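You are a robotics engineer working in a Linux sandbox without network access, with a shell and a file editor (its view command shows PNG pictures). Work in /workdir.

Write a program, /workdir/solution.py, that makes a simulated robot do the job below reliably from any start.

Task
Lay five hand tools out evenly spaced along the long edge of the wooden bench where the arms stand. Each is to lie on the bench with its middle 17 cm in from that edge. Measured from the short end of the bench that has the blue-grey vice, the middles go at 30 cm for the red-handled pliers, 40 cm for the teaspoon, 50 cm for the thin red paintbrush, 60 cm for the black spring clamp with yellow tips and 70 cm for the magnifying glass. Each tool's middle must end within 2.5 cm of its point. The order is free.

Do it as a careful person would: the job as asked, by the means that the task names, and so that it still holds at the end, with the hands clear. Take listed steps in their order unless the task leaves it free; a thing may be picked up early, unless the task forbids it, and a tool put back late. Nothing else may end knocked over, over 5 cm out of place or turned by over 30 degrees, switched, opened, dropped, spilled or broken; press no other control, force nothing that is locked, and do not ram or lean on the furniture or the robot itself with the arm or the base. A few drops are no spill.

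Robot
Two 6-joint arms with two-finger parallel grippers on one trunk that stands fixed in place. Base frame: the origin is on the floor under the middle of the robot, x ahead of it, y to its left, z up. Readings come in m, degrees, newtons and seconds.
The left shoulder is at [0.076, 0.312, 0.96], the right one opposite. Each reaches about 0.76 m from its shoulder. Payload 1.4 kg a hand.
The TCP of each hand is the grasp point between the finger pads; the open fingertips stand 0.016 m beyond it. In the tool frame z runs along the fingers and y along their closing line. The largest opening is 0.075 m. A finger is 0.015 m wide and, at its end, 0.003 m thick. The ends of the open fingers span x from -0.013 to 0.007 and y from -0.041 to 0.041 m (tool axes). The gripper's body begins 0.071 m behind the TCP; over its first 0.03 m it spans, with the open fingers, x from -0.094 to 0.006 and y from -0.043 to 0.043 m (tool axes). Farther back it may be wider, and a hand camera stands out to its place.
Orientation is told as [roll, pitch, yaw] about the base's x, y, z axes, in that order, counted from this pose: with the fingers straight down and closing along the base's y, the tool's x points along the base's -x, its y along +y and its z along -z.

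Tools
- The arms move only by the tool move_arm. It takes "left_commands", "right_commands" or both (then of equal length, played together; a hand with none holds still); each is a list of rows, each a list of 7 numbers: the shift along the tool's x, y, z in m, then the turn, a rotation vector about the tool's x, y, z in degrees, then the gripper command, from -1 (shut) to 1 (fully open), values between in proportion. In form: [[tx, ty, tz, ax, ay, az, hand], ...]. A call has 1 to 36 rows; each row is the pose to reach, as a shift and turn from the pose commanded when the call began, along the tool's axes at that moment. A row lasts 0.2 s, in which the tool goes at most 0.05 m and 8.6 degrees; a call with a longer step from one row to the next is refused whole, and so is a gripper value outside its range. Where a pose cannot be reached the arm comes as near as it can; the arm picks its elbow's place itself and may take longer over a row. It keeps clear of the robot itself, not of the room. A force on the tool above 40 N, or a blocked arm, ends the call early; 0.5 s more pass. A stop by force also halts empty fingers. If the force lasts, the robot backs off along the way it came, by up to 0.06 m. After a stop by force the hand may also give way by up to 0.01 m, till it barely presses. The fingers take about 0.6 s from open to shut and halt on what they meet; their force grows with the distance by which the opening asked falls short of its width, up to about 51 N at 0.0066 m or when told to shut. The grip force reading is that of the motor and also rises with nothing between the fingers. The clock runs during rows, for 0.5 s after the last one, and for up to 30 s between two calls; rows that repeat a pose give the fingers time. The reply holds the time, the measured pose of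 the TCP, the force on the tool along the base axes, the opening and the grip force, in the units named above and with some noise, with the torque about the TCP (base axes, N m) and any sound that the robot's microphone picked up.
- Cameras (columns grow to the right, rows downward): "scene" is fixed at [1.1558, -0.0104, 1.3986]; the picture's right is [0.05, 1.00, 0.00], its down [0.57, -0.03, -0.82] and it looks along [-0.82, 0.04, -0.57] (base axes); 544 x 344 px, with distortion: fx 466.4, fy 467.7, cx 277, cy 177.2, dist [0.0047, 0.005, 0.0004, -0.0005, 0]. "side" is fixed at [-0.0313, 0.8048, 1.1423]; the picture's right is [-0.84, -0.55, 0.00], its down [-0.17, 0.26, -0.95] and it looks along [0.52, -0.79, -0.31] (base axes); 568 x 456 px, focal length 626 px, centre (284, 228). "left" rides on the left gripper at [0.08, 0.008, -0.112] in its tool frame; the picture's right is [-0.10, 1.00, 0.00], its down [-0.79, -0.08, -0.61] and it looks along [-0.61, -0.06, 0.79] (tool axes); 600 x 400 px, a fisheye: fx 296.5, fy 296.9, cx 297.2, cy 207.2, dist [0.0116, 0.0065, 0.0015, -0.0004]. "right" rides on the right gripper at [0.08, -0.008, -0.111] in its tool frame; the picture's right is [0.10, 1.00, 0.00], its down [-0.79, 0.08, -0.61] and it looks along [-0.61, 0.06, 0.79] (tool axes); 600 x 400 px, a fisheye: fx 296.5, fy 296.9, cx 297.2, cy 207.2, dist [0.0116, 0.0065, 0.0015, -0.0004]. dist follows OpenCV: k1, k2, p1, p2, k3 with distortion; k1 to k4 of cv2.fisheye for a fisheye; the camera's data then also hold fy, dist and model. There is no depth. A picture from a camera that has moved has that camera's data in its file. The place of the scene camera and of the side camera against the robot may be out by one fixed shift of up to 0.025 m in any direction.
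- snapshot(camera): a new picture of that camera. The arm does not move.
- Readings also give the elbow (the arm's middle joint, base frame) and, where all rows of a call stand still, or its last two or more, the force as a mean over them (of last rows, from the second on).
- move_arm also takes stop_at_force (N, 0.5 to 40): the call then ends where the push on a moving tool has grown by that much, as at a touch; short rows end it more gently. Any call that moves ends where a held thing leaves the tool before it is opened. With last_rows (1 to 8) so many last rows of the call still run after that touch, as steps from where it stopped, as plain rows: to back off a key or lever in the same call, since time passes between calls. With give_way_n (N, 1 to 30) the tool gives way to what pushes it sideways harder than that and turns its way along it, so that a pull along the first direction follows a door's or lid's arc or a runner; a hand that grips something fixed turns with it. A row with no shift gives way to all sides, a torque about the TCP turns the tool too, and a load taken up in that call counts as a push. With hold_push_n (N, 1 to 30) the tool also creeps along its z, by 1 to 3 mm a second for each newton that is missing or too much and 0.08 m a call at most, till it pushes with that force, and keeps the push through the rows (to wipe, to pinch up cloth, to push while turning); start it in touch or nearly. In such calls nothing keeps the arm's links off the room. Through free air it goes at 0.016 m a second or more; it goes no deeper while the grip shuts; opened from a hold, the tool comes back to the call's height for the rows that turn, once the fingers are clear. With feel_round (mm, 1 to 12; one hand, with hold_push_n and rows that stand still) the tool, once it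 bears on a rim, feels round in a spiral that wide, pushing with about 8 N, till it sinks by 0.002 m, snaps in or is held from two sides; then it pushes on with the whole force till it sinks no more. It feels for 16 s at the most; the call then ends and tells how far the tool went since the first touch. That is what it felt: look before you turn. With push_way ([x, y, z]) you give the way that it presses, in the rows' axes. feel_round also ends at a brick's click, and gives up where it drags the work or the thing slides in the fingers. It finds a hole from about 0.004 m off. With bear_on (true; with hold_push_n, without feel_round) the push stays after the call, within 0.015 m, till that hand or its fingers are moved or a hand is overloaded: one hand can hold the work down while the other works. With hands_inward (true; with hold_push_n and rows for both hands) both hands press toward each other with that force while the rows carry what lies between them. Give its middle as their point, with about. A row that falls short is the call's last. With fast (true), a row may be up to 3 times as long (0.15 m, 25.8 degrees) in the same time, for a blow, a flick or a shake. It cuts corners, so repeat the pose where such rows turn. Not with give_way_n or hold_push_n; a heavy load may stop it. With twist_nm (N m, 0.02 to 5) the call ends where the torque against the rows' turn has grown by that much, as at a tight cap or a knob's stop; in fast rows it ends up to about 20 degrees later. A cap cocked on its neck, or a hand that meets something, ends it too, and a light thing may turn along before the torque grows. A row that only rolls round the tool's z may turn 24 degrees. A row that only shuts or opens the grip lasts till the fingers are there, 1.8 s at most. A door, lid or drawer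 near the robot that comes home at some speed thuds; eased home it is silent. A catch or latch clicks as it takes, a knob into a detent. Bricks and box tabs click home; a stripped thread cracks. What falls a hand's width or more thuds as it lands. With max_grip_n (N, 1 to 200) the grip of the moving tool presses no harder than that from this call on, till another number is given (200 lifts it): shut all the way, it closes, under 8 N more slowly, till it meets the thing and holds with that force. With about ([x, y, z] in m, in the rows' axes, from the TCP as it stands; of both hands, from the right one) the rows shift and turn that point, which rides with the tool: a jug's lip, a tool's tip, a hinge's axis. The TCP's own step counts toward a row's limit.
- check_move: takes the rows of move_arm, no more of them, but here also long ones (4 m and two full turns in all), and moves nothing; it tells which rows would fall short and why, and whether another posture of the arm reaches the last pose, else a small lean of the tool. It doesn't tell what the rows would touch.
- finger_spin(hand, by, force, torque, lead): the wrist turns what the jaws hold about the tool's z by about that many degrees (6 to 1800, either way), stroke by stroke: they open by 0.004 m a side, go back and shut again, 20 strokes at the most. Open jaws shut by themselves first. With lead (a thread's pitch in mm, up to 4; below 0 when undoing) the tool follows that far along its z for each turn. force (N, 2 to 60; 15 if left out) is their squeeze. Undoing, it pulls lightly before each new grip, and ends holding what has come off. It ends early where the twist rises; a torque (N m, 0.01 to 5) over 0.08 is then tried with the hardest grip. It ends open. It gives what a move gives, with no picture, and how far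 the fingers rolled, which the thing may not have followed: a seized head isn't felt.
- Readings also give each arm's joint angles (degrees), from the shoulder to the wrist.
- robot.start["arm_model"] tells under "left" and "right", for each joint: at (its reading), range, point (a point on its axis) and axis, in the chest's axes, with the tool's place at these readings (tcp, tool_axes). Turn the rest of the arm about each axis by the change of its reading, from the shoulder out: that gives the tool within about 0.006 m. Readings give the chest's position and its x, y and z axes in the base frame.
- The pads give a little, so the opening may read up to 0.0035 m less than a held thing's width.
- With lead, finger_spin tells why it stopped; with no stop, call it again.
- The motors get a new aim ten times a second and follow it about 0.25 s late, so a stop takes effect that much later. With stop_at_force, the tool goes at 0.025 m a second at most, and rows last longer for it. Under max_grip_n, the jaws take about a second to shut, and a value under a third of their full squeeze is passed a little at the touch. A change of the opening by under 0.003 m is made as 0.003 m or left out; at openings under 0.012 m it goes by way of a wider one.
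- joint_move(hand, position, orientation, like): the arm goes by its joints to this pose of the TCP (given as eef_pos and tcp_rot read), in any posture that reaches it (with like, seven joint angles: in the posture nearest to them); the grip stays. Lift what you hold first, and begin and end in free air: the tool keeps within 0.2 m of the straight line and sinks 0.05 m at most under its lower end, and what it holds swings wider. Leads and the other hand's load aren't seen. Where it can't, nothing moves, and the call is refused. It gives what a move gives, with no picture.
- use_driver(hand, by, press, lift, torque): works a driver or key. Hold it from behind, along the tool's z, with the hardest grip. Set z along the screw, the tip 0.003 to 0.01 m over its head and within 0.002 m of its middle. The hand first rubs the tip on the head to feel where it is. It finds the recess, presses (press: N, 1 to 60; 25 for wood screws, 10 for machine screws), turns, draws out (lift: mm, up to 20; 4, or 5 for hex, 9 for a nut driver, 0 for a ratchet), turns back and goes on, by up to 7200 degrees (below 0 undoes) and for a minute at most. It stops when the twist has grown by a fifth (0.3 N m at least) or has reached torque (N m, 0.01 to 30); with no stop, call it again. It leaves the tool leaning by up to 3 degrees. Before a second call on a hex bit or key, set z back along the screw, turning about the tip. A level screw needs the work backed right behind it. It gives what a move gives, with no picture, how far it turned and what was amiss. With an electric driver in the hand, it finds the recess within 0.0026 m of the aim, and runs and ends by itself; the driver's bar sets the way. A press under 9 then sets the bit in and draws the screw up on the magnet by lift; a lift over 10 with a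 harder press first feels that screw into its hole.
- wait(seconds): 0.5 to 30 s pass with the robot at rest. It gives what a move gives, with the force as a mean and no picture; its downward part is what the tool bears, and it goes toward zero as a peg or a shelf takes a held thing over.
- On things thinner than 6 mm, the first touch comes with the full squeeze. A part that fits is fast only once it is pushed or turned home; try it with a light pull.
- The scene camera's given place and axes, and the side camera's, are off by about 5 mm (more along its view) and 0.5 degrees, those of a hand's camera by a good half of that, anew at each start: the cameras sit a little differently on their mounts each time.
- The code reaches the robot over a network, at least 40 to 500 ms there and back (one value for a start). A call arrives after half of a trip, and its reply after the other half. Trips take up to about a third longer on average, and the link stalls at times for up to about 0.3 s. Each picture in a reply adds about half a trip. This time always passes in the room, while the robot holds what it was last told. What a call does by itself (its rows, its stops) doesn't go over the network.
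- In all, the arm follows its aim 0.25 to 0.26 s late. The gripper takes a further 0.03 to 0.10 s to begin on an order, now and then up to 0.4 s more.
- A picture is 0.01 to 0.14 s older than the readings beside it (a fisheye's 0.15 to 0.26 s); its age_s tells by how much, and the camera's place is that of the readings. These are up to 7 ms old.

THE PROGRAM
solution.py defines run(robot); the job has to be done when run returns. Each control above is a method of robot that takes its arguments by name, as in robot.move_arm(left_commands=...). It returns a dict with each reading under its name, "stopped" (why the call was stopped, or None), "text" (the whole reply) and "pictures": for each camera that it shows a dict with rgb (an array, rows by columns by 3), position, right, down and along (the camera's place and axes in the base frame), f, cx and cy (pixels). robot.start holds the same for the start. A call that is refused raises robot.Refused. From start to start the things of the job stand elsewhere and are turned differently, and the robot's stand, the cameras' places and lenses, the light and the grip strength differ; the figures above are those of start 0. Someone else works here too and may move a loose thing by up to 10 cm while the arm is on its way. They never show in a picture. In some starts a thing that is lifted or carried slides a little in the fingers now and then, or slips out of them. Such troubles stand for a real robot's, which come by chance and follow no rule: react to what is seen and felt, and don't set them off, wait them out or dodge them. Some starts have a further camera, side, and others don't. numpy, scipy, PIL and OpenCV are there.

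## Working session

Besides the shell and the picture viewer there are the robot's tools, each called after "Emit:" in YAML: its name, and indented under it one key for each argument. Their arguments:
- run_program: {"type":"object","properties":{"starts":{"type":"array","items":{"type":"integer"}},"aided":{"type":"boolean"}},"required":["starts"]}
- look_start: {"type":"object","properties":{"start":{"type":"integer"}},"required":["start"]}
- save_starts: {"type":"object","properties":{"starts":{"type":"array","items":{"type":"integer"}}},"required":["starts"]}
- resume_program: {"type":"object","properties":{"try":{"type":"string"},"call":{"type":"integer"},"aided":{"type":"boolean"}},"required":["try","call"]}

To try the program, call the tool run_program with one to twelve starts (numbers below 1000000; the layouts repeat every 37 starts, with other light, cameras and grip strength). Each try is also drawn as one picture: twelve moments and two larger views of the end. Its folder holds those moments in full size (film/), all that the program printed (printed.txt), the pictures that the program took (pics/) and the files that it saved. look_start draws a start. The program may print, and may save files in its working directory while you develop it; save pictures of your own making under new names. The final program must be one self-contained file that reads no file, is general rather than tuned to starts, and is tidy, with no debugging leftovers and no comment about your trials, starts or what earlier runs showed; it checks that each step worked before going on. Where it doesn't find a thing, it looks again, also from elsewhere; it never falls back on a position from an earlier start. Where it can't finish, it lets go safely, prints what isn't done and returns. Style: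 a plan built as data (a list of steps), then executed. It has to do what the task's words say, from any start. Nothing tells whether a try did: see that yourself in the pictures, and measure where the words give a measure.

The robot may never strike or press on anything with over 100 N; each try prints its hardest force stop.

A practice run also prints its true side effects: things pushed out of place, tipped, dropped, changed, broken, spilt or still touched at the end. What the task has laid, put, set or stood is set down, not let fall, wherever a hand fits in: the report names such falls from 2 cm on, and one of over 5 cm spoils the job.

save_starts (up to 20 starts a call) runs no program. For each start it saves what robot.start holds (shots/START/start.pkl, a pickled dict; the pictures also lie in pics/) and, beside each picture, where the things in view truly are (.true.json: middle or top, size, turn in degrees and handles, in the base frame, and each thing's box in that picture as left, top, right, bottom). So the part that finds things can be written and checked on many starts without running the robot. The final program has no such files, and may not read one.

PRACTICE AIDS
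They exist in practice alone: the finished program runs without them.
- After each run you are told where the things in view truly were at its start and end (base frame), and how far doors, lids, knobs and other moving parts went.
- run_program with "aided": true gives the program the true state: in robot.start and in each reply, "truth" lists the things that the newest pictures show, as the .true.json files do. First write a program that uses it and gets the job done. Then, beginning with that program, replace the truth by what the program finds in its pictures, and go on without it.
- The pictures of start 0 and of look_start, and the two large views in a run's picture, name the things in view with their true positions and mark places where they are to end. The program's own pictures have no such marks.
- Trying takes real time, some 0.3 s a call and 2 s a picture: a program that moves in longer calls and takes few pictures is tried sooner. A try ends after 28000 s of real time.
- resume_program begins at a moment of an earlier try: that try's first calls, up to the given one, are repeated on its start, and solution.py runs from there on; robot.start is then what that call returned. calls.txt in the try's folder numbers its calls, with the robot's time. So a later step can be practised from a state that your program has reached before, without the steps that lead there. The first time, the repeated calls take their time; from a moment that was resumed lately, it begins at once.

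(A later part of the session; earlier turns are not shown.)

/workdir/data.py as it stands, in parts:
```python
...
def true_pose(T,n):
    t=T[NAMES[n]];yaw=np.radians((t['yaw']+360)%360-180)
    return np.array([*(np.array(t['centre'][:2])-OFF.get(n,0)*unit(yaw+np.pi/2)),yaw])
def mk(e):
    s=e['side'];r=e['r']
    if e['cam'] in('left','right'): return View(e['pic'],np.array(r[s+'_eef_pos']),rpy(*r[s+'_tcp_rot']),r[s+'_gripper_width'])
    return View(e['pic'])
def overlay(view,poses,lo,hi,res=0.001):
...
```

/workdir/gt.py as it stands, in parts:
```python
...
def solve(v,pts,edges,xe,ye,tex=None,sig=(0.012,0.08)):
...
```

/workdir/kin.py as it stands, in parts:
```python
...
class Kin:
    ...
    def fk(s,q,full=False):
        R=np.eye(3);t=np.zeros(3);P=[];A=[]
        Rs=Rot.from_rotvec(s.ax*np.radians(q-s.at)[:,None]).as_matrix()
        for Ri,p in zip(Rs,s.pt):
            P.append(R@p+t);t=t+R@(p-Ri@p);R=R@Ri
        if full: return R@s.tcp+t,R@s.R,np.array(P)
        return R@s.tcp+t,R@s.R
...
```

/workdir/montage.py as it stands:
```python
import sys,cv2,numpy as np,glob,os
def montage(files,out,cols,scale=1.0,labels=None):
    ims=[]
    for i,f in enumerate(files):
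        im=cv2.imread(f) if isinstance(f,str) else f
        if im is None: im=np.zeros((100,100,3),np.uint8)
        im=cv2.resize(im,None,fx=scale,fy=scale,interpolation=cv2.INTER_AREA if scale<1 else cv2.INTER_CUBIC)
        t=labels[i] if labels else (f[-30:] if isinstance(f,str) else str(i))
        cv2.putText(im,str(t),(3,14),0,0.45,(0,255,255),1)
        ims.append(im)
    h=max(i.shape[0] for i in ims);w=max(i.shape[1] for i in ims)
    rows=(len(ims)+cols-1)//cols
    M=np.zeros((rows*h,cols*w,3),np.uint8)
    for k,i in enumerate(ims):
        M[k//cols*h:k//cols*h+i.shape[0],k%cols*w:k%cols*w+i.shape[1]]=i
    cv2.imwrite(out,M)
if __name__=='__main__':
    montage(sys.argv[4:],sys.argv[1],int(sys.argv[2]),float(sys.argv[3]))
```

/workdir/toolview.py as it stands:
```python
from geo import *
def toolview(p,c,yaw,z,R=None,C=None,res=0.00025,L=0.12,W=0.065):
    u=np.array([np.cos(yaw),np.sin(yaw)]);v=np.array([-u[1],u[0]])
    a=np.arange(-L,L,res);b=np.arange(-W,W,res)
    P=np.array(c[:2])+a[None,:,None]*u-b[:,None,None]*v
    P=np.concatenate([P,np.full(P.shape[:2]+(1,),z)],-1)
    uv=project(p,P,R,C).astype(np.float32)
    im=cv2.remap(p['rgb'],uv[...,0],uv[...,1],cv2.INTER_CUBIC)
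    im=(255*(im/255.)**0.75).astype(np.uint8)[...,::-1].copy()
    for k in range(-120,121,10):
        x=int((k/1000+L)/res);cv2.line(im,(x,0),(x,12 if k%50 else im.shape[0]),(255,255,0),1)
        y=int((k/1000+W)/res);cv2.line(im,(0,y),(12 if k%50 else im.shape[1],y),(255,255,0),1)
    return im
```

View /workdir/v/a.png

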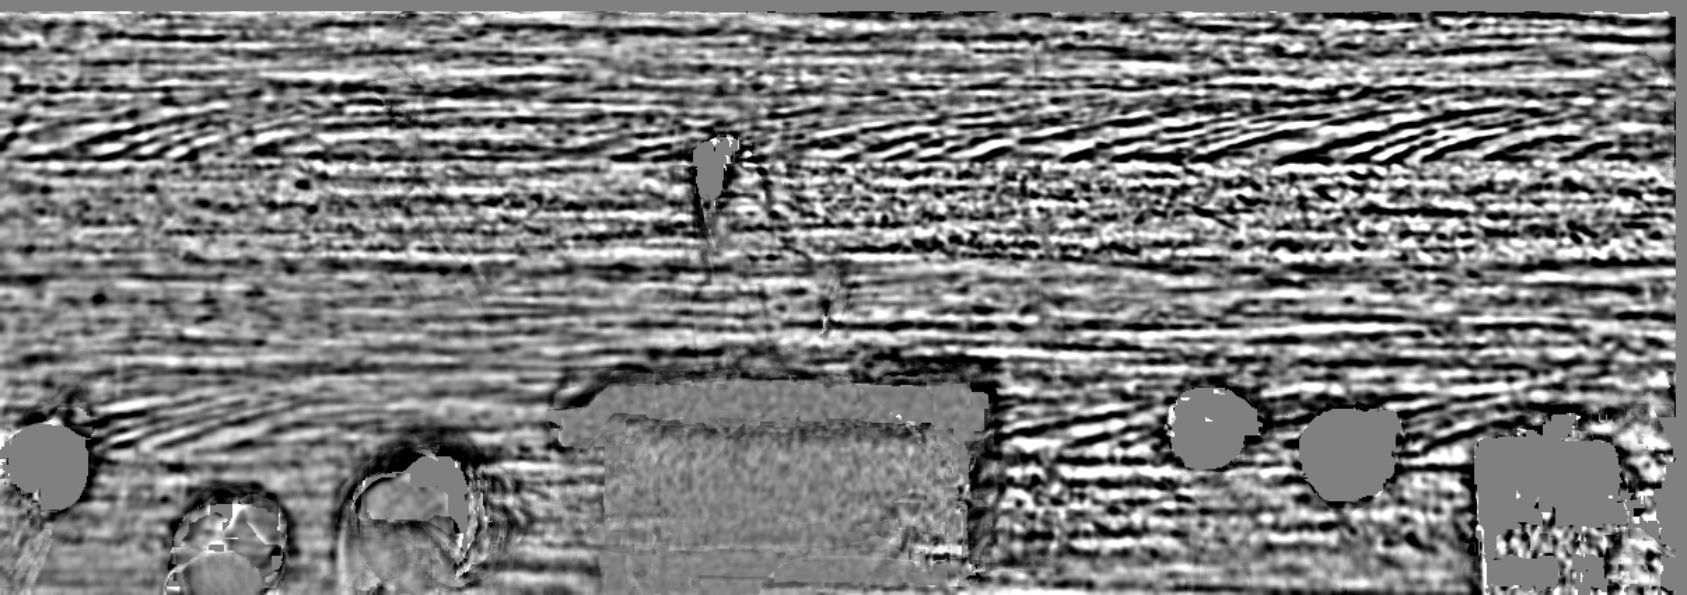

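```bash
cd /workdir; cat > t3.py <<'E'
from gt import *
from kin import Kin
np.set_printoptions(precision=1,suppress=True,linewidth=170,floatmode='fixed')
G=pickle.load(open('gt003.pkl','rb'))
for s in (0,1,3,5,8,9):
    st=pickle.load(open(f'runs/003_start{s}/log.pkl','rb'))[0]['r']
    for side in ('left','right'):
        K=Kin(st,side);D=[]
        for g in G:
            e=g[1]
            if g[0]!=s or e['cam']!=side: continue
            v=mk(e);dR=g[2]@v.R.T;tcp=np.array(e['r'][side+'_eef_pos']);tt=g[3]+dR@(tcp-v.C)
            if s in(0,9): print(s,side,'%-10s'%e['tag'][:9],g[4],'rot',Rot.from_matrix(dR).as_rotvec(degrees=True),'cam',(g[3]-v.C)*1000,'tcp',(tt-tcp)*1000,'q',np.array(e['r'][side+'_joint angles'])[K.idx].round())
            q=np.array(e['r'][side+'_joint angles'])[K.idx];p,R,P=K.fk(q,True)
            # geometric jacobian
            J=np.zeros((6,6))
            for j in range(6):
                dq=np.zeros(6);dq[j]=0.01;p2,R2=K.fk(q+dq);J[:,j]=np.r_[(p2-p)*1000,Rot.from_matrix(R2@R.T).as_rotvec(degrees=True)]*100
            D.append((J,np.r_[(tt-tcp)*1000,Rot.from_matrix(dR).as_rotvec(degrees=True)],R,v.C-tcp))
        W=np.array([1,1,1,4,4,4])
        def A(J,R,c):
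            M=np.zeros((6,6));M[:3,:3]=R;M[3:,3:]=R;M[:3,3:]=np.cross(R.T,-c).T*17.45;return np.c_[J,M]
        AA=np.vstack([A(J,R,c)*W[:,None] for J,d,R,c in D]+[np.diag([.5]*6+[.5]*3+[5]*3)]);b=np.concatenate([d*W for J,d,R,c in D]+[np.zeros(12)])
        x=np.linalg.lstsq(AA,b,rcond=None)[0];res=(b-AA@x)[:-12].reshape(-1,6)/W
        d=np.array([a[1] for a in D])
        print('==',s,side,'mean',d.mean(0),'std',d.std(0),'\n      fit',x,'res',res.std(0))
for g in G:
    if g[1]['cam']=='scene':
        v=mk(g[1]);print(g[0],g[4],Rot.from_matrix(g[2]@v.R.T).as_rotvec(degrees=True),(g[3]-v.C)*1000)
E
python3 t3.py
```

```text
0 left survey     110 rot [ 1.9 -1.3 -0.9] cam [-6.5  8.5  0.5] tcp [-4.5 10.0  2.6] q [-35.0  31.0  63.0  75.0  84.0 -35.0]
0 left survey     129 rot [ 1.4 -1.9 -0.9] cam [-5.2  5.9 -1.0] tcp [-2.3  6.5  2.1] q [-15.0  16.0  86.0  67.0  87.0 -15.0]
0 left survey     162 rot [ 0.7 -2.2 -1.0] cam [-5.2  3.7 -1.8] tcp [-1.9  3.1  2.0] q [10.0 14.0 88.0 66.0 92.0  9.0]
0 left survey     225 rot [ 0.1 -2.2 -1.0] cam [-5.9  1.9 -3.2] tcp [-2.7  0.3  0.7] q [31.0 27.0 70.0 72.0 96.0 30.0]
0 left flux brus  86 rot [ 0.1 -2.2 -0.6] cam [-3.3  1.7 -2.3] tcp [-1.5  0.6  2.0] q [40.0 26.0 94.0 34.0 99.0 18.0]
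0 left flux brus  40 rot [ 0.1 -2.2 -0.8] cam [-3.7  0.7 -2.1] tcp [-2.3 -0.8  2.2] q [ 40.0  33.0 100.0  20.0  99.0  18.0]
0 left teaspoon   96 rot [ 0.4 -1.8 -1.0] cam [-6.7  1.0 -1.7] tcp [-4.5 -0.7  2.3] q [ 30.0  35.0  78.0  46.0 109.0  40.0]
0 left teaspoon   42 rot [ 0.5 -1.8 -0.8] cam [-6.1  0.6 -1.9] tcp [-3.9 -0.7  2.2] q [ 29.0  41.0  84.0  34.0 109.0  40.0]
0 left pliers     104 rot [ 1.6 -2.2 -0.7] cam [-2.7  4.5  0.4] tcp [-1.0  4.8  3.4] q [ -9.0  14.0 110.0  32.0  77.0 -26.0]
0 left pliers     64 rot [ 1.6 -2.2 -0.5] cam [-2.5  5.8  0.8] tcp [-0.7  6.4  3.9] q [ -9.0  22.0 115.0  18.0  77.0 -26.0]
== 0 left mean [-2.5  2.9  2.3  0.8 -2.0 -0.8] std [1.3 3.6 0.8 0.7 0.3 0.2] 
      fit [ 0.3 -0.5  0.5 -1.8  0.7 -1.0  7.4  1.9 -2.5 -0.3 -0.1 -0.0] res [0.6 1.7 1.1 0.1 0.1 0.1]
0 right survey     229 rot [-1.6  0.8  2.4] cam [-0.1 -3.6 -1.4] tcp [-1.7 -1.5 -3.1] q [29.0 22.0 78.0 67.0 97.0 28.0]
0 right survey     199 rot [-1.1  0.9  2.4] cam [-0.9 -1.6 -1.3] tcp [-2.6  1.2 -3.1] q [ 7.0 11.0 92.0 62.0 92.0  6.0]
0 right survey     156 rot [-0.4  0.8  2.5] cam [-0.8  0.0 -1.6] tcp [-2.4  3.9 -3.1] q [-18.0  14.0  88.0  64.0  86.0 -18.0]
0 right magnifyin  97 rot [-1.4  0.1  2.0] cam [ 0.7 -0.6 -0.8] tcp [-2.1  1.4 -2.8] q [ -2.0  11.0 111.0  34.0  74.0 -33.0]
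0 right magnifyin  49 rot [-1.4  0.1  2.0] cam [ 1.5 -1.3 -0.2] tcp [-1.3  0.7 -2.3] q [ -1.0  20.0 118.0  18.0  74.0 -33.0]
0 right spring cl  89 rot [-2.1  0.6  2.1] cam [ 0.8 -4.0 -1.5] tcp [-1.3 -1.9 -4.1] q [23.0 37.0 74.0 41.0 94.0  7.0]
0 right spring cl  46 rot [-2.1  0.6  2.3] cam [ 0.1 -3.1 -1.0] tcp [-2.2 -0.5 -3.6] q [23.0 43.0 79.0 30.0 94.0  7.0]
== 0 right mean [-2.0  0.4 -3.2 -1.4  0.5  2.3] std [0.5 1.8 0.6 0.5 0.3 0.2] 
      fit [ 0.0  0.2 -0.1  1.0  0.1 -2.5 -0.6  2.8  2.2  0.2 -0.0 -0.1] res [0.5 1.2 0.5 0.2 0.1 0.1]
== 1 left mean [-6.5  3.2  0.0 -1.4  1.2  2.0] std [0.7 2.8 2.2 0.5 0.5 0.3] 
      fit [-0.5  0.6 -0.3  1.1 -1.1  1.9  2.9  2.8 -4.4 -0.1 -0.3 -0.1] res [0.8 1.2 0.8 0.1 0.1 0.1]
== 1 right mean [-2.3  1.0  1.0  1.8 -1.4 -1.8] std [0.5 1.6 1.1 0.3 0.4 0.2] 
      fit [-0.3 -0.9  1.7 -2.3 -1.0  2.0  4.1 -0.4 -2.2  0.1 -0.3  0.0] res [0.3 0.4 1.0 0.1 0.1 0.1]
== 3 left mean [-1.4  3.2 -1.5  2.3  0.3 -0.5] std [0.9 2.4 0.8 0.9 1.0 0.4] 
      fit [ 0.7  0.4 -0.3  1.4  2.4 -0.7 -0.6  0.1  1.4  0.0 -0.6  0.0] res [0.7 1.2 0.3 0.3 0.1 0.1]
== 3 right mean [ 0.6 -3.0 -1.5 -1.6  0.2  0.9] std [0.8 2.0 0.6 0.4 0.2 0.2] 
      fit [-0.1  0.0  0.2  0.6  0.7 -1.4 -2.5  0.8  1.1  0.3 -0.1 -0.0] res [0.5 1.3 0.6 0.1 0.1 0.1]
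== 5 left mean [-2.1 -0.8  1.7 -0.8 -0.2  0.6] std [0.9 1.5 2.2 0.1 0.5 0.2] 
      fit [-0.3  0.5 -0.8  0.1 -1.0  0.5  4.8  0.6 -2.4 -0.2 -0.3 -0.0] res [0.5 0.5 1.3 0.1 0.1 0.1]
== 5 right mean [-6.5  3.3  5.1  2.0 -2.9 -0.9] std [2.0 5.2 2.3 1.0 1.0 0.3] 
      fit [-0.2 -1.3  1.7 -3.5 -1.6  1.3 10.2  1.1 -7.3  0.2 -0.4 -0.0] res [0.6 1.7 2.3 0.3 0.2 0.1]
== 8 left mean [ 0.9  1.3 -0.6  2.0 -0.3 -1.8] std [1.4 1.1 1.7 0.5 0.5 0.2] 
      fit [ 0.3  0.7 -0.8  0.7  1.3 -2.1 -0.1 -1.5 -0.5  0.0 -0.2  0.1] res [0.9 1.3 0.8 0.2 0.1 0.2]
== 8 right mean [-6.4 -0.6  1.6 -1.2 -0.9  2.8] std [0.8 1.9 0.7 0.3 0.3 0.2] 
      fit [ 0.1 -0.3  0.2 -0.1  0.0 -2.9  6.0  2.6 -2.8  0.2 -0.3 -0.1] res [0.3 0.6 0.9 0.2 0.1 0.1]
9 left survey     111 rot [-1.5 -2.2  2.5] cam [-0.3  0.8 -2.5] tcp [3.4 3.1 1.8] q [-35.0  32.0  62.0  76.0  84.0 -34.0]
9 left survey     133 rot [-1.9 -1.8  2.4] cam [ 0.1 -1.1 -2.4] tcp [3.2 0.3 1.1] q [-14.0  17.0  85.0  67.0  87.0 -14.0]
9 left survey     163 rot [-2.1 -1.0  2.4] cam [ 0.4 -2.1 -1.6] tcp [ 2.3 -1.0  0.5] q [10.0 14.0 87.0 66.0 92.0 10.0]
9 left survey     210 rot [-2.0 -0.3  2.5] cam [ 0.6 -2.2 -1.9] tcp [ 1.3 -0.9 -1.2] q [31.0 27.0 70.0 73.0 96.0 30.0]
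9 left flux brus  71 rot [-2.2  0.0  1.9] cam [ 0.8  0.4 -2.9] tcp [ 2.3  2.0 -1.1] q [34.0 44.0 66.0 44.0 97.0 13.0]
9 left flux brus  36 rot [-2.2  0.0  1.7] cam [ 0.3 -1.3 -2.5] tcp [ 1.6 -0.1 -0.7] q [33.0 50.0 69.0 33.0 96.0 12.0]
9 left teaspoon   110 rot [-2.4 -0.3  1.8] cam [ 2.3 -1.7 -0.5] tcp [ 1.8 -0.5 -0.8] q [ 31.0  25.0  94.0  40.0 110.0  42.0]
9 left teaspoon   50 rot [-2.5 -0.4  1.8] cam [ 2.9 -1.0 -0.3] tcp [ 2.5  0.3 -0.4] q [ 30.0  30.0 101.0  27.0 110.0  42.0]
9 left pliers     106 rot [-2.3 -0.8  1.8] cam [-0.6 -1.9 -1.6] tcp [ 1.6 -0.6  1.8] q [  8.0  15.0 108.0  29.0  85.0 -10.0]
9 left pliers     57 rot [-2.4 -0.8  2.0] cam [-0.2 -0.7 -1.2] tcp [2.2 1.0 2.3] q [  8.0  24.0 113.0  15.0  85.0 -10.0]
== 9 left mean [ 2.2  0.4  0.3 -2.1 -0.8  2.1] std [0.6 1.3 1.3 0.3 0.7 0.3] 
      fit [-0.7  0.1  0.2 -1.0 -1.7  1.9  1.1  1.5 -0.9 -0.2 -0.4 -0.1] res [0.8 0.8 1.1 0.2 0.1 0.1]
9 right survey     219 rot [-0.7 -0.2  3.1] cam [-3.8 -2.5  0.7] tcp [-4.1  2.2  1.0] q [29.0 22.0 77.0 67.0 97.0 28.0]
9 right survey     176 rot [-0.9 -0.1  2.9] cam [-3.9 -0.0  0.3] tcp [-4.2  3.9  0.3] q [ 6.0 12.0 91.0 63.0 92.0  7.0]
9 right survey     139 rot [-0.7 -0.1  3.0] cam [-4.5  0.2 -0.0] tcp [-4.9  4.6 -0.0] q [-18.0  14.0  88.0  63.0  86.0 -17.0]
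9 right magnifyin  89 rot [-1.3 -0.6  2.4] cam [-2.1 -2.1  0.8] tcp [-4.7  0.5 -0.0] q [-11.0  23.0  95.0  41.0  71.0 -42.0]
9 right magnifyin  58 rot [-1.4 -0.6  2.4] cam [-1.5 -2.1  0.7] tcp [-4.2  0.5 -0.1] q [-10.0  30.0 101.0  28.0  71.0 -41.0]
9 right spring cl  97 rot [-1.7 -0.4  2.6] cam [-2.2 -2.1  0.1] tcp [-3.8  1.4 -0.4] q [ 25.0  18.0 102.0  32.0  94.0   8.0]
9 right spring cl  40 rot [-1.7 -0.4  2.8] cam [-2.0 -1.3 -0.2] tcp [-3.7  2.6 -0.6] q [ 25.0  26.0 107.0  18.0  94.0   9.0]
== 9 right mean [-4.2  2.3  0.0 -1.2 -0.3  2.8] std [0.4 1.5 0.5 0.4 0.2 0.3] 
      fit [ 0.1 -0.3 -0.0  0.3  0.2 -2.8  3.2  4.6  0.3 -0.1  0.0 -0.1] res [0.3 0.8 0.3 0.1 0.1 0.2]
0 188 [-0.0  0.0  0.0] [ 7.0 -7.9 -7.7]
1 189 [-0.3 -0.2  0.1] [ -0.8  -8.1 -13.5]
3 202 [ 0.1 -0.2  0.2] [ -6.5  -2.8 -22.4]
5 240 [ 0.2 -0.2  0.1] [ -5.0   4.2 -11.4]
8 195 [ 0.4 -0.5  0.2] [ -6.5   7.0 -28.1]
9 236 [-0.2  0.4  0.2] [-10.4  -2.8 -23.4]
```

```bash
cd /workdir; cat > t4.py <<'E'
from gt import *
from kin import Kin
from scipy.optimize import minimize
np.set_printoptions(precision=2,suppress=True,linewidth=170,floatmode='fixed')
G=pickle.load(open('gt003.pkl','rb'))
sets=[]
for s in (0,1,3,5,8,9):
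    st=pickle.load(open(f'runs/003_start{s}/log.pkl','rb'))[0]['r']
    for side in ('left','right'):
        K=Kin(st,side);A=[];E=[]
        for g in G:
            e=g[1]
            if g[0]!=s or e['cam']!=side: continue
            v=mk(e);dR=g[2]@v.R.T;tcp=np.array(e['r'][side+'_eef_pos']);tt=g[3]+dR@(tcp-v.C)
            q=np.array(e['r'][side+'_joint angles'])[K.idx];p,R,P=K.fk(q,True)
            J=np.zeros((6,6))
            for j in range(6):
                dq=np.zeros(6);dq[j]=0.01;p2,R2=K.fk(q+dq);J[:,j]=np.r_[(p2-p)*1000,Rot.from_matrix(R2@R.T).as_rotvec(degrees=True)]*100
            M=np.zeros((6,6));M[:3,:3]=R;M[3:,3:]=R
            sg=np.sin(np.radians(q));cg=np.cos(np.radians(q))
            A.append((J,M,J*sg,J*cg));E.append(np.r_[(tt-tcp)*1000,Rot.from_matrix(dR).as_rotvec(degrees=True)])
        sets.append((A,np.concatenate(E)))
def cov(A,h,mode):
    J,M,S,C=(np.vstack([a[i] for a in A]) for i in range(4))
    K=(J*h[:6]**2)@J.T+(M*h[[6,6,6,7,7,7]]**2)@M.T+np.diag(np.tile(h[[8,8,8,9,9,9]]**2,len(A)))
    B=np.tile(np.eye(6)[:,:3],(len(A),1));K+=B@B.T*h[10]**2
    if mode:
        K+=(S@S.T+C@C.T)*h[11]**2
        for i,a in enumerate(A): K[6*i:6*i+6,6*i:6*i+6]+=a[0]@a[0].T*h[12]**2
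    return K
for mode in (0,1):
    def nll(l):
        t=0
        for A,e in sets:
            K=cov(A,np.exp(l),mode);t+=0.5*e@np.linalg.solve(K,e)+0.5*np.linalg.slogdet(K)[1]
        return t
    r=minimize(nll,np.log([.5,.5,.5,1,1,1,3,1,1,.2,1,.3,.1]),method='L-BFGS-B',bounds=[(-4,3)]*13)
    print(mode,r.fun,np.exp(r.x))
E
python3 t4.py
python3 - <<'E'
from gt import *
from toolview import toolview
from montage import montage
G=pickle.load(open('gt003.pkl','rb'))
ims=[];lab=[]
for n,picks in (('clamp',[(3,'survey',4),(9,'survey',4),(1,'spring clamp',1),(8,'survey',4)]),('magnifier',[(0,'survey',5),(3,'magnifying glass',1)])):
  for s,tag,i in picks:
    g=[g for g in G if g[0]==s and g[1]['tag']==tag][i]
    v=mk(g[1]);v.R,v.C=g[2],g[3];tp=true_pose(g[8],n)
    ims.append(overlay(v,[(n,tp)],tp[:2]-[0.11,0.09],tp[:2]+[0.11,0.09],0.0003));lab.append(s)
montage(ims,'v/a.png',3,1,lab)
E
```

```text
0 -49.98237299875908 [0.38 0.34 0.28 1.32 1.24 1.98 2.88 0.41 0.76 0.15 3.93 0.30 0.10]
1 -80.68435605657248 [0.34 0.28 0.26 1.31 1.15 1.98 2.39 0.37 0.28 0.10 3.97 0.22 0.08]
```

View /workdir/v/a.png

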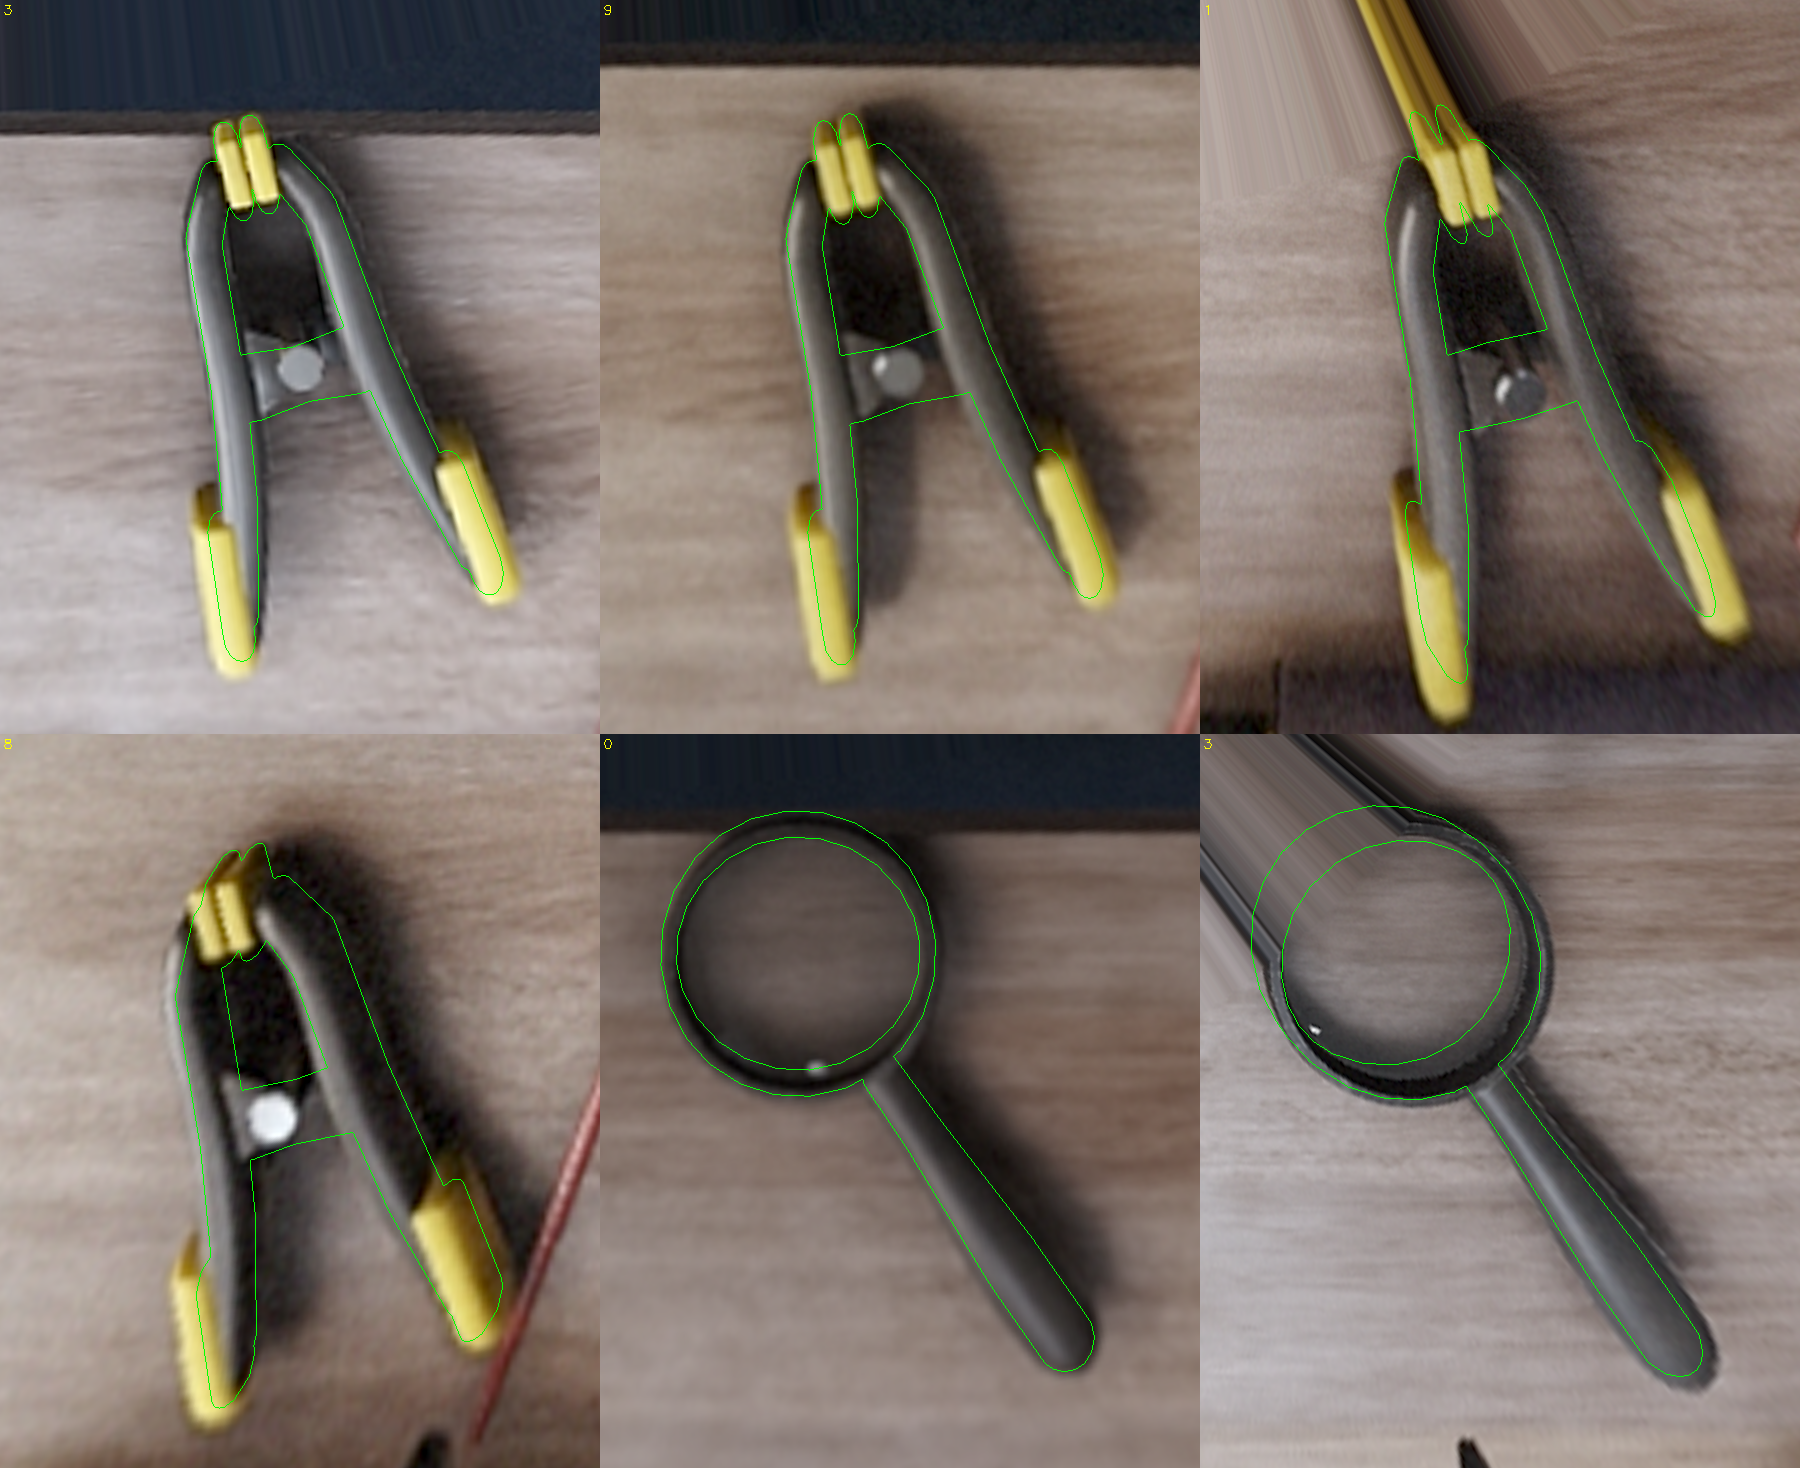

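```bash
cd /workdir && ls -la && cat kin.py geo.py lib1.py
```

```text
total 81276
drwxr-xr-x  7 agent agent     4096 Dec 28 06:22 .
drwxr-xr-x 22 root  root      4096 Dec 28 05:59 ..
-rw-r--r--  1 agent agent     1470 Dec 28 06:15 data.py
-rw-r--r--  1 agent agent     2255 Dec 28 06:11 geo.py
-rw-r--r--  1 agent agent     4832 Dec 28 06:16 gt.py
-rw-r--r--  1 agent agent 79023681 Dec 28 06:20 gt003.pkl
-rw-r--r--  1 agent agent     1300 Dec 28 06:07 kin.py
-rw-r--r--  1 agent agent     1251 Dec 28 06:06 lib0.py
-rw-r--r--  1 agent agent     1552 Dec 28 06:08 lib1.py
-rw-r--r--  1 agent agent  4097212 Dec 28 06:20 master.pkl
-rw-r--r--  1 agent agent      878 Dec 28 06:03 montage.py
drwxr-xr-x  2 agent agent     4096 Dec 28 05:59 pics
drwxr-xr-x  9 agent agent     4096 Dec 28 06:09 runs
drwxr-xr-x 22 agent agent     4096 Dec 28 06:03 shots
-rw-r--r--  1 agent agent     3988 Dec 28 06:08 solution.py
drwxr-xr-x  3 agent agent     4096 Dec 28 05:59 start0
-rw-r--r--  1 agent agent     1077 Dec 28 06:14 t1.py
-rw-r--r--  1 agent agent      915 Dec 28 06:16 t2.py
-rw-r--r--  1 agent agent     1781 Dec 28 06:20 t3.py
-rw-r--r--  1 agent agent     1777 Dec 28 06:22 t4.py
-rw-r--r--  1 agent agent      718 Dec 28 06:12 toolview.py
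drwxr-xr-x  2 agent agent     4096 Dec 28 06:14 v
-rw-r--r--  1 agent agent    10903 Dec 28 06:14 vis.py
import numpy as np
from scipy.spatial.transform import Rotation as Rot
from scipy.optimize import least_squares
R0=np.diag([-1.,1,-1])
def rpy(r,p,y): return Rot.from_euler('xyz',[r,p,y],degrees=True).as_matrix()@R0
class Kin:
    def __init__(s,start,side):
        m=start['arm_model'][side];s.idx=[0,1,3,4,5,6]
        s.at=np.array(m['at'])[s.idx];s.rng=np.array(m['range'])[s.idx]
        c=np.array(start['chest position'])
        s.pt=np.array(m['point'])[s.idx]+c;s.ax=np.array(m['axis'])[s.idx];s.ax/=np.linalg.norm(s.ax,axis=1)[:,None]
        s.tcp=np.array(m['tcp'])+c;s.R=Rot.from_matrix(np.array(m['tool_axes']).T).as_matrix()
    def fk(s,q,full=False):
        R=np.eye(3);t=np.zeros(3);P=[];A=[]
        Rs=Rot.from_rotvec(s.ax*np.radians(q-s.at)[:,None]).as_matrix()
        for Ri,p in zip(Rs,s.pt):
            P.append(R@p+t);t=t+R@(p-Ri@p);R=R@Ri
        if full: return R@s.tcp+t,R@s.R,np.array(P)
        return R@s.tcp+t,R@s.R
    def ik(s,p,R,q0=None,margin=0):
        def f(q):
            a,B=s.fk(q);return np.r_[(a-p)*1000,Rot.from_matrix(B@R.T).as_rotvec(degrees=True)*3]
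        lo,hi=s.rng[:,0]+margin,s.rng[:,1]-margin
        r=least_squares(f,np.clip(s.at if q0 is None else q0,lo+.01,hi-.01),bounds=(lo,hi),max_nfev=60)
        return r.x,np.linalg.norm(r.fun)
import numpy as np, cv2, json, pickle, glob
from scipy.spatial.transform import Rotation as Rot
from scipy.optimize import least_squares
def cam_R(p):
    R=np.array([p['right'],p['down'],p['along']],float).T
    u,_,vt=np.linalg.svd(R); return u@vt
def project(p,P,R=None,C=None):
    R=cam_R(p) if R is None else R; C=np.array(p['position']) if C is None else C
    Q=(np.asarray(P,float)-C)@R
    fx=p['f'];fy=p.get('fy',fx)
    if p.get('model')=='fisheye':
        r=np.hypot(Q[...,0],Q[...,1])+1e-12; th=np.arctan2(r,Q[...,2]);k=p['dist'];t2=th*th
        td=th*(1+t2*(k[0]+t2*(k[1]+t2*(k[2]+t2*k[3]))))
        x=Q[...,0]/r*td;y=Q[...,1]/r*td
    else:
        x=Q[...,0]/Q[...,2];y=Q[...,1]/Q[...,2]
        if p.get('dist') is not None:
            k1,k2,p1,p2,k3=p['dist'];r2=x*x+y*y;g=1+r2*(k1+r2*(k2+r2*k3))
            x,y=x*g+2*p1*x*y+p2*(r2+2*x*x),y*g+p1*(r2+2*y*y)+2*p2*x*y
    return np.stack([fx*x+p['cx'],fy*y+p['cy']],-1)
def corners(t):
    s=np.array(t['size'])/2
    c=np.array([[a,b,d] for a in(-1,1) for b in(-1,1) for d in(-1,1)])*s
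    return Rot.from_euler('z',t['yaw'],degrees=True).apply(c)+t['centre']
def boxes(p,things,R=None,C=None):
    out=[]
    for t in things:
        uv=project(p,corners(t),R,C); out.append([*uv.min(0),*uv.max(0)])
    return np.array(out)
def true_pose(p,things,prior=0.02):
    th=[t for t in things if 'box' in t and 'size' in t and 'centre' in t and t.get('tilt',0)<3]
    if len(th)<2: return None
    B=np.array([t['box'] for t in th],float);R0=cam_R(p);C0=np.array(p['position'])
    def f(x):
        return np.r_[(boxes(p,th,Rot.from_rotvec(x[:3]).as_matrix()@R0,C0+x[3:])-B).ravel(),x[3:]/prior]
    r=least_squares(f,np.zeros(6),loss='soft_l1',x_scale=0.01)
    return Rot.from_rotvec(r.x[:3]).as_matrix()@R0,C0+r.x[3:],r.x,np.sqrt(np.mean(r.fun**2)),len(th)
def ortho(p,x0,x1,y0,y1,res=0.001,z=0.75,R=None,C=None):
    xs=np.arange(x0,x1,res);ys=np.arange(y0,y1,res)
    P=np.stack(np.broadcast_arrays(xs[:,None],ys[None,:],z),-1)
    uv=project(p,P,R,C).astype(np.float32)
    return cv2.remap(p['rgb'],uv[...,0],uv[...,1],cv2.INTER_CUBIC)
def bench(truth):
    T={t['name']:t for t in truth}
    return T['bare bench strip']['top'][0]-0.125, T['bare bench strip']['top'][1]+0.79, T
import pickle, time
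LOG=[]
class Arm:
    def __init__(s,robot,side):
        s.robot=robot;s.side=side;s.r=robot.start;s.k=Kin(robot.start,side)
        s.sync();s.g=1
    def sync(s):
        s.p=np.array(s.r[s.side+'_eef_pos']);s.R=rpy(*s.r[s.side+'_tcp_rot'])
    def go(s,p,R,g=None,step=0.04,hold=2,tag='',**kw):
        g=s.g if g is None else g
        q,e=s.k.ik(np.array(p),R,margin=2)
        if e>0.5: print('unreachable',s.side,p,e);return None
        d=s.R.T@(np.array(p)-s.p); w=Rot.from_matrix(s.R.T@R).as_rotvec(degrees=True)
        n=int(max(1,np.ceil(np.linalg.norm(d)/step),np.ceil(np.linalg.norm(w)/8)))
        rows=[[*(d*k/n),*(w*k/n),g] for k in list(range(1,n+1))+[n]*hold]
        rows=[[float(v) for v in r] for r in rows]
        r=s.robot.move_arm(**{s.side+'_commands':rows},**kw)
        s.p=np.array(p,float);s.R=R;s.g=g;s.r=r
        k=s.side
        print(tag,k,'t',r['t'],'cmd',np.round(s.p,4),'err',np.round((np.array(r[k+'_eef_pos'])-s.p)*1000,1),np.round(Rot.from_matrix(rpy(*r[k+'_tcp_rot'])@R.T).as_rotvec(degrees=True),1),'F',r[k+'_force'],'w',r[k+'_gripper_width'],r[k+'_grasp_force'],r['stopped'],[a+str(r[a]) for a in r if 'reach' in a or 'clear' in a])
        if r['stopped'] or 'out of reach' in r['text']: s.sync()
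        return r
    def look(s,tag,cam=None):
        r=s.robot.snapshot(camera=cam or s.side)
        LOG.append(dict(tag=tag,side=s.side,cam=cam or s.side,r=s.r,pic=r['pictures'][cam or s.side],truth=r.get('truth')))
        return r
def save(): pickle.dump(LOG,open('log.pkl','wb'))
```

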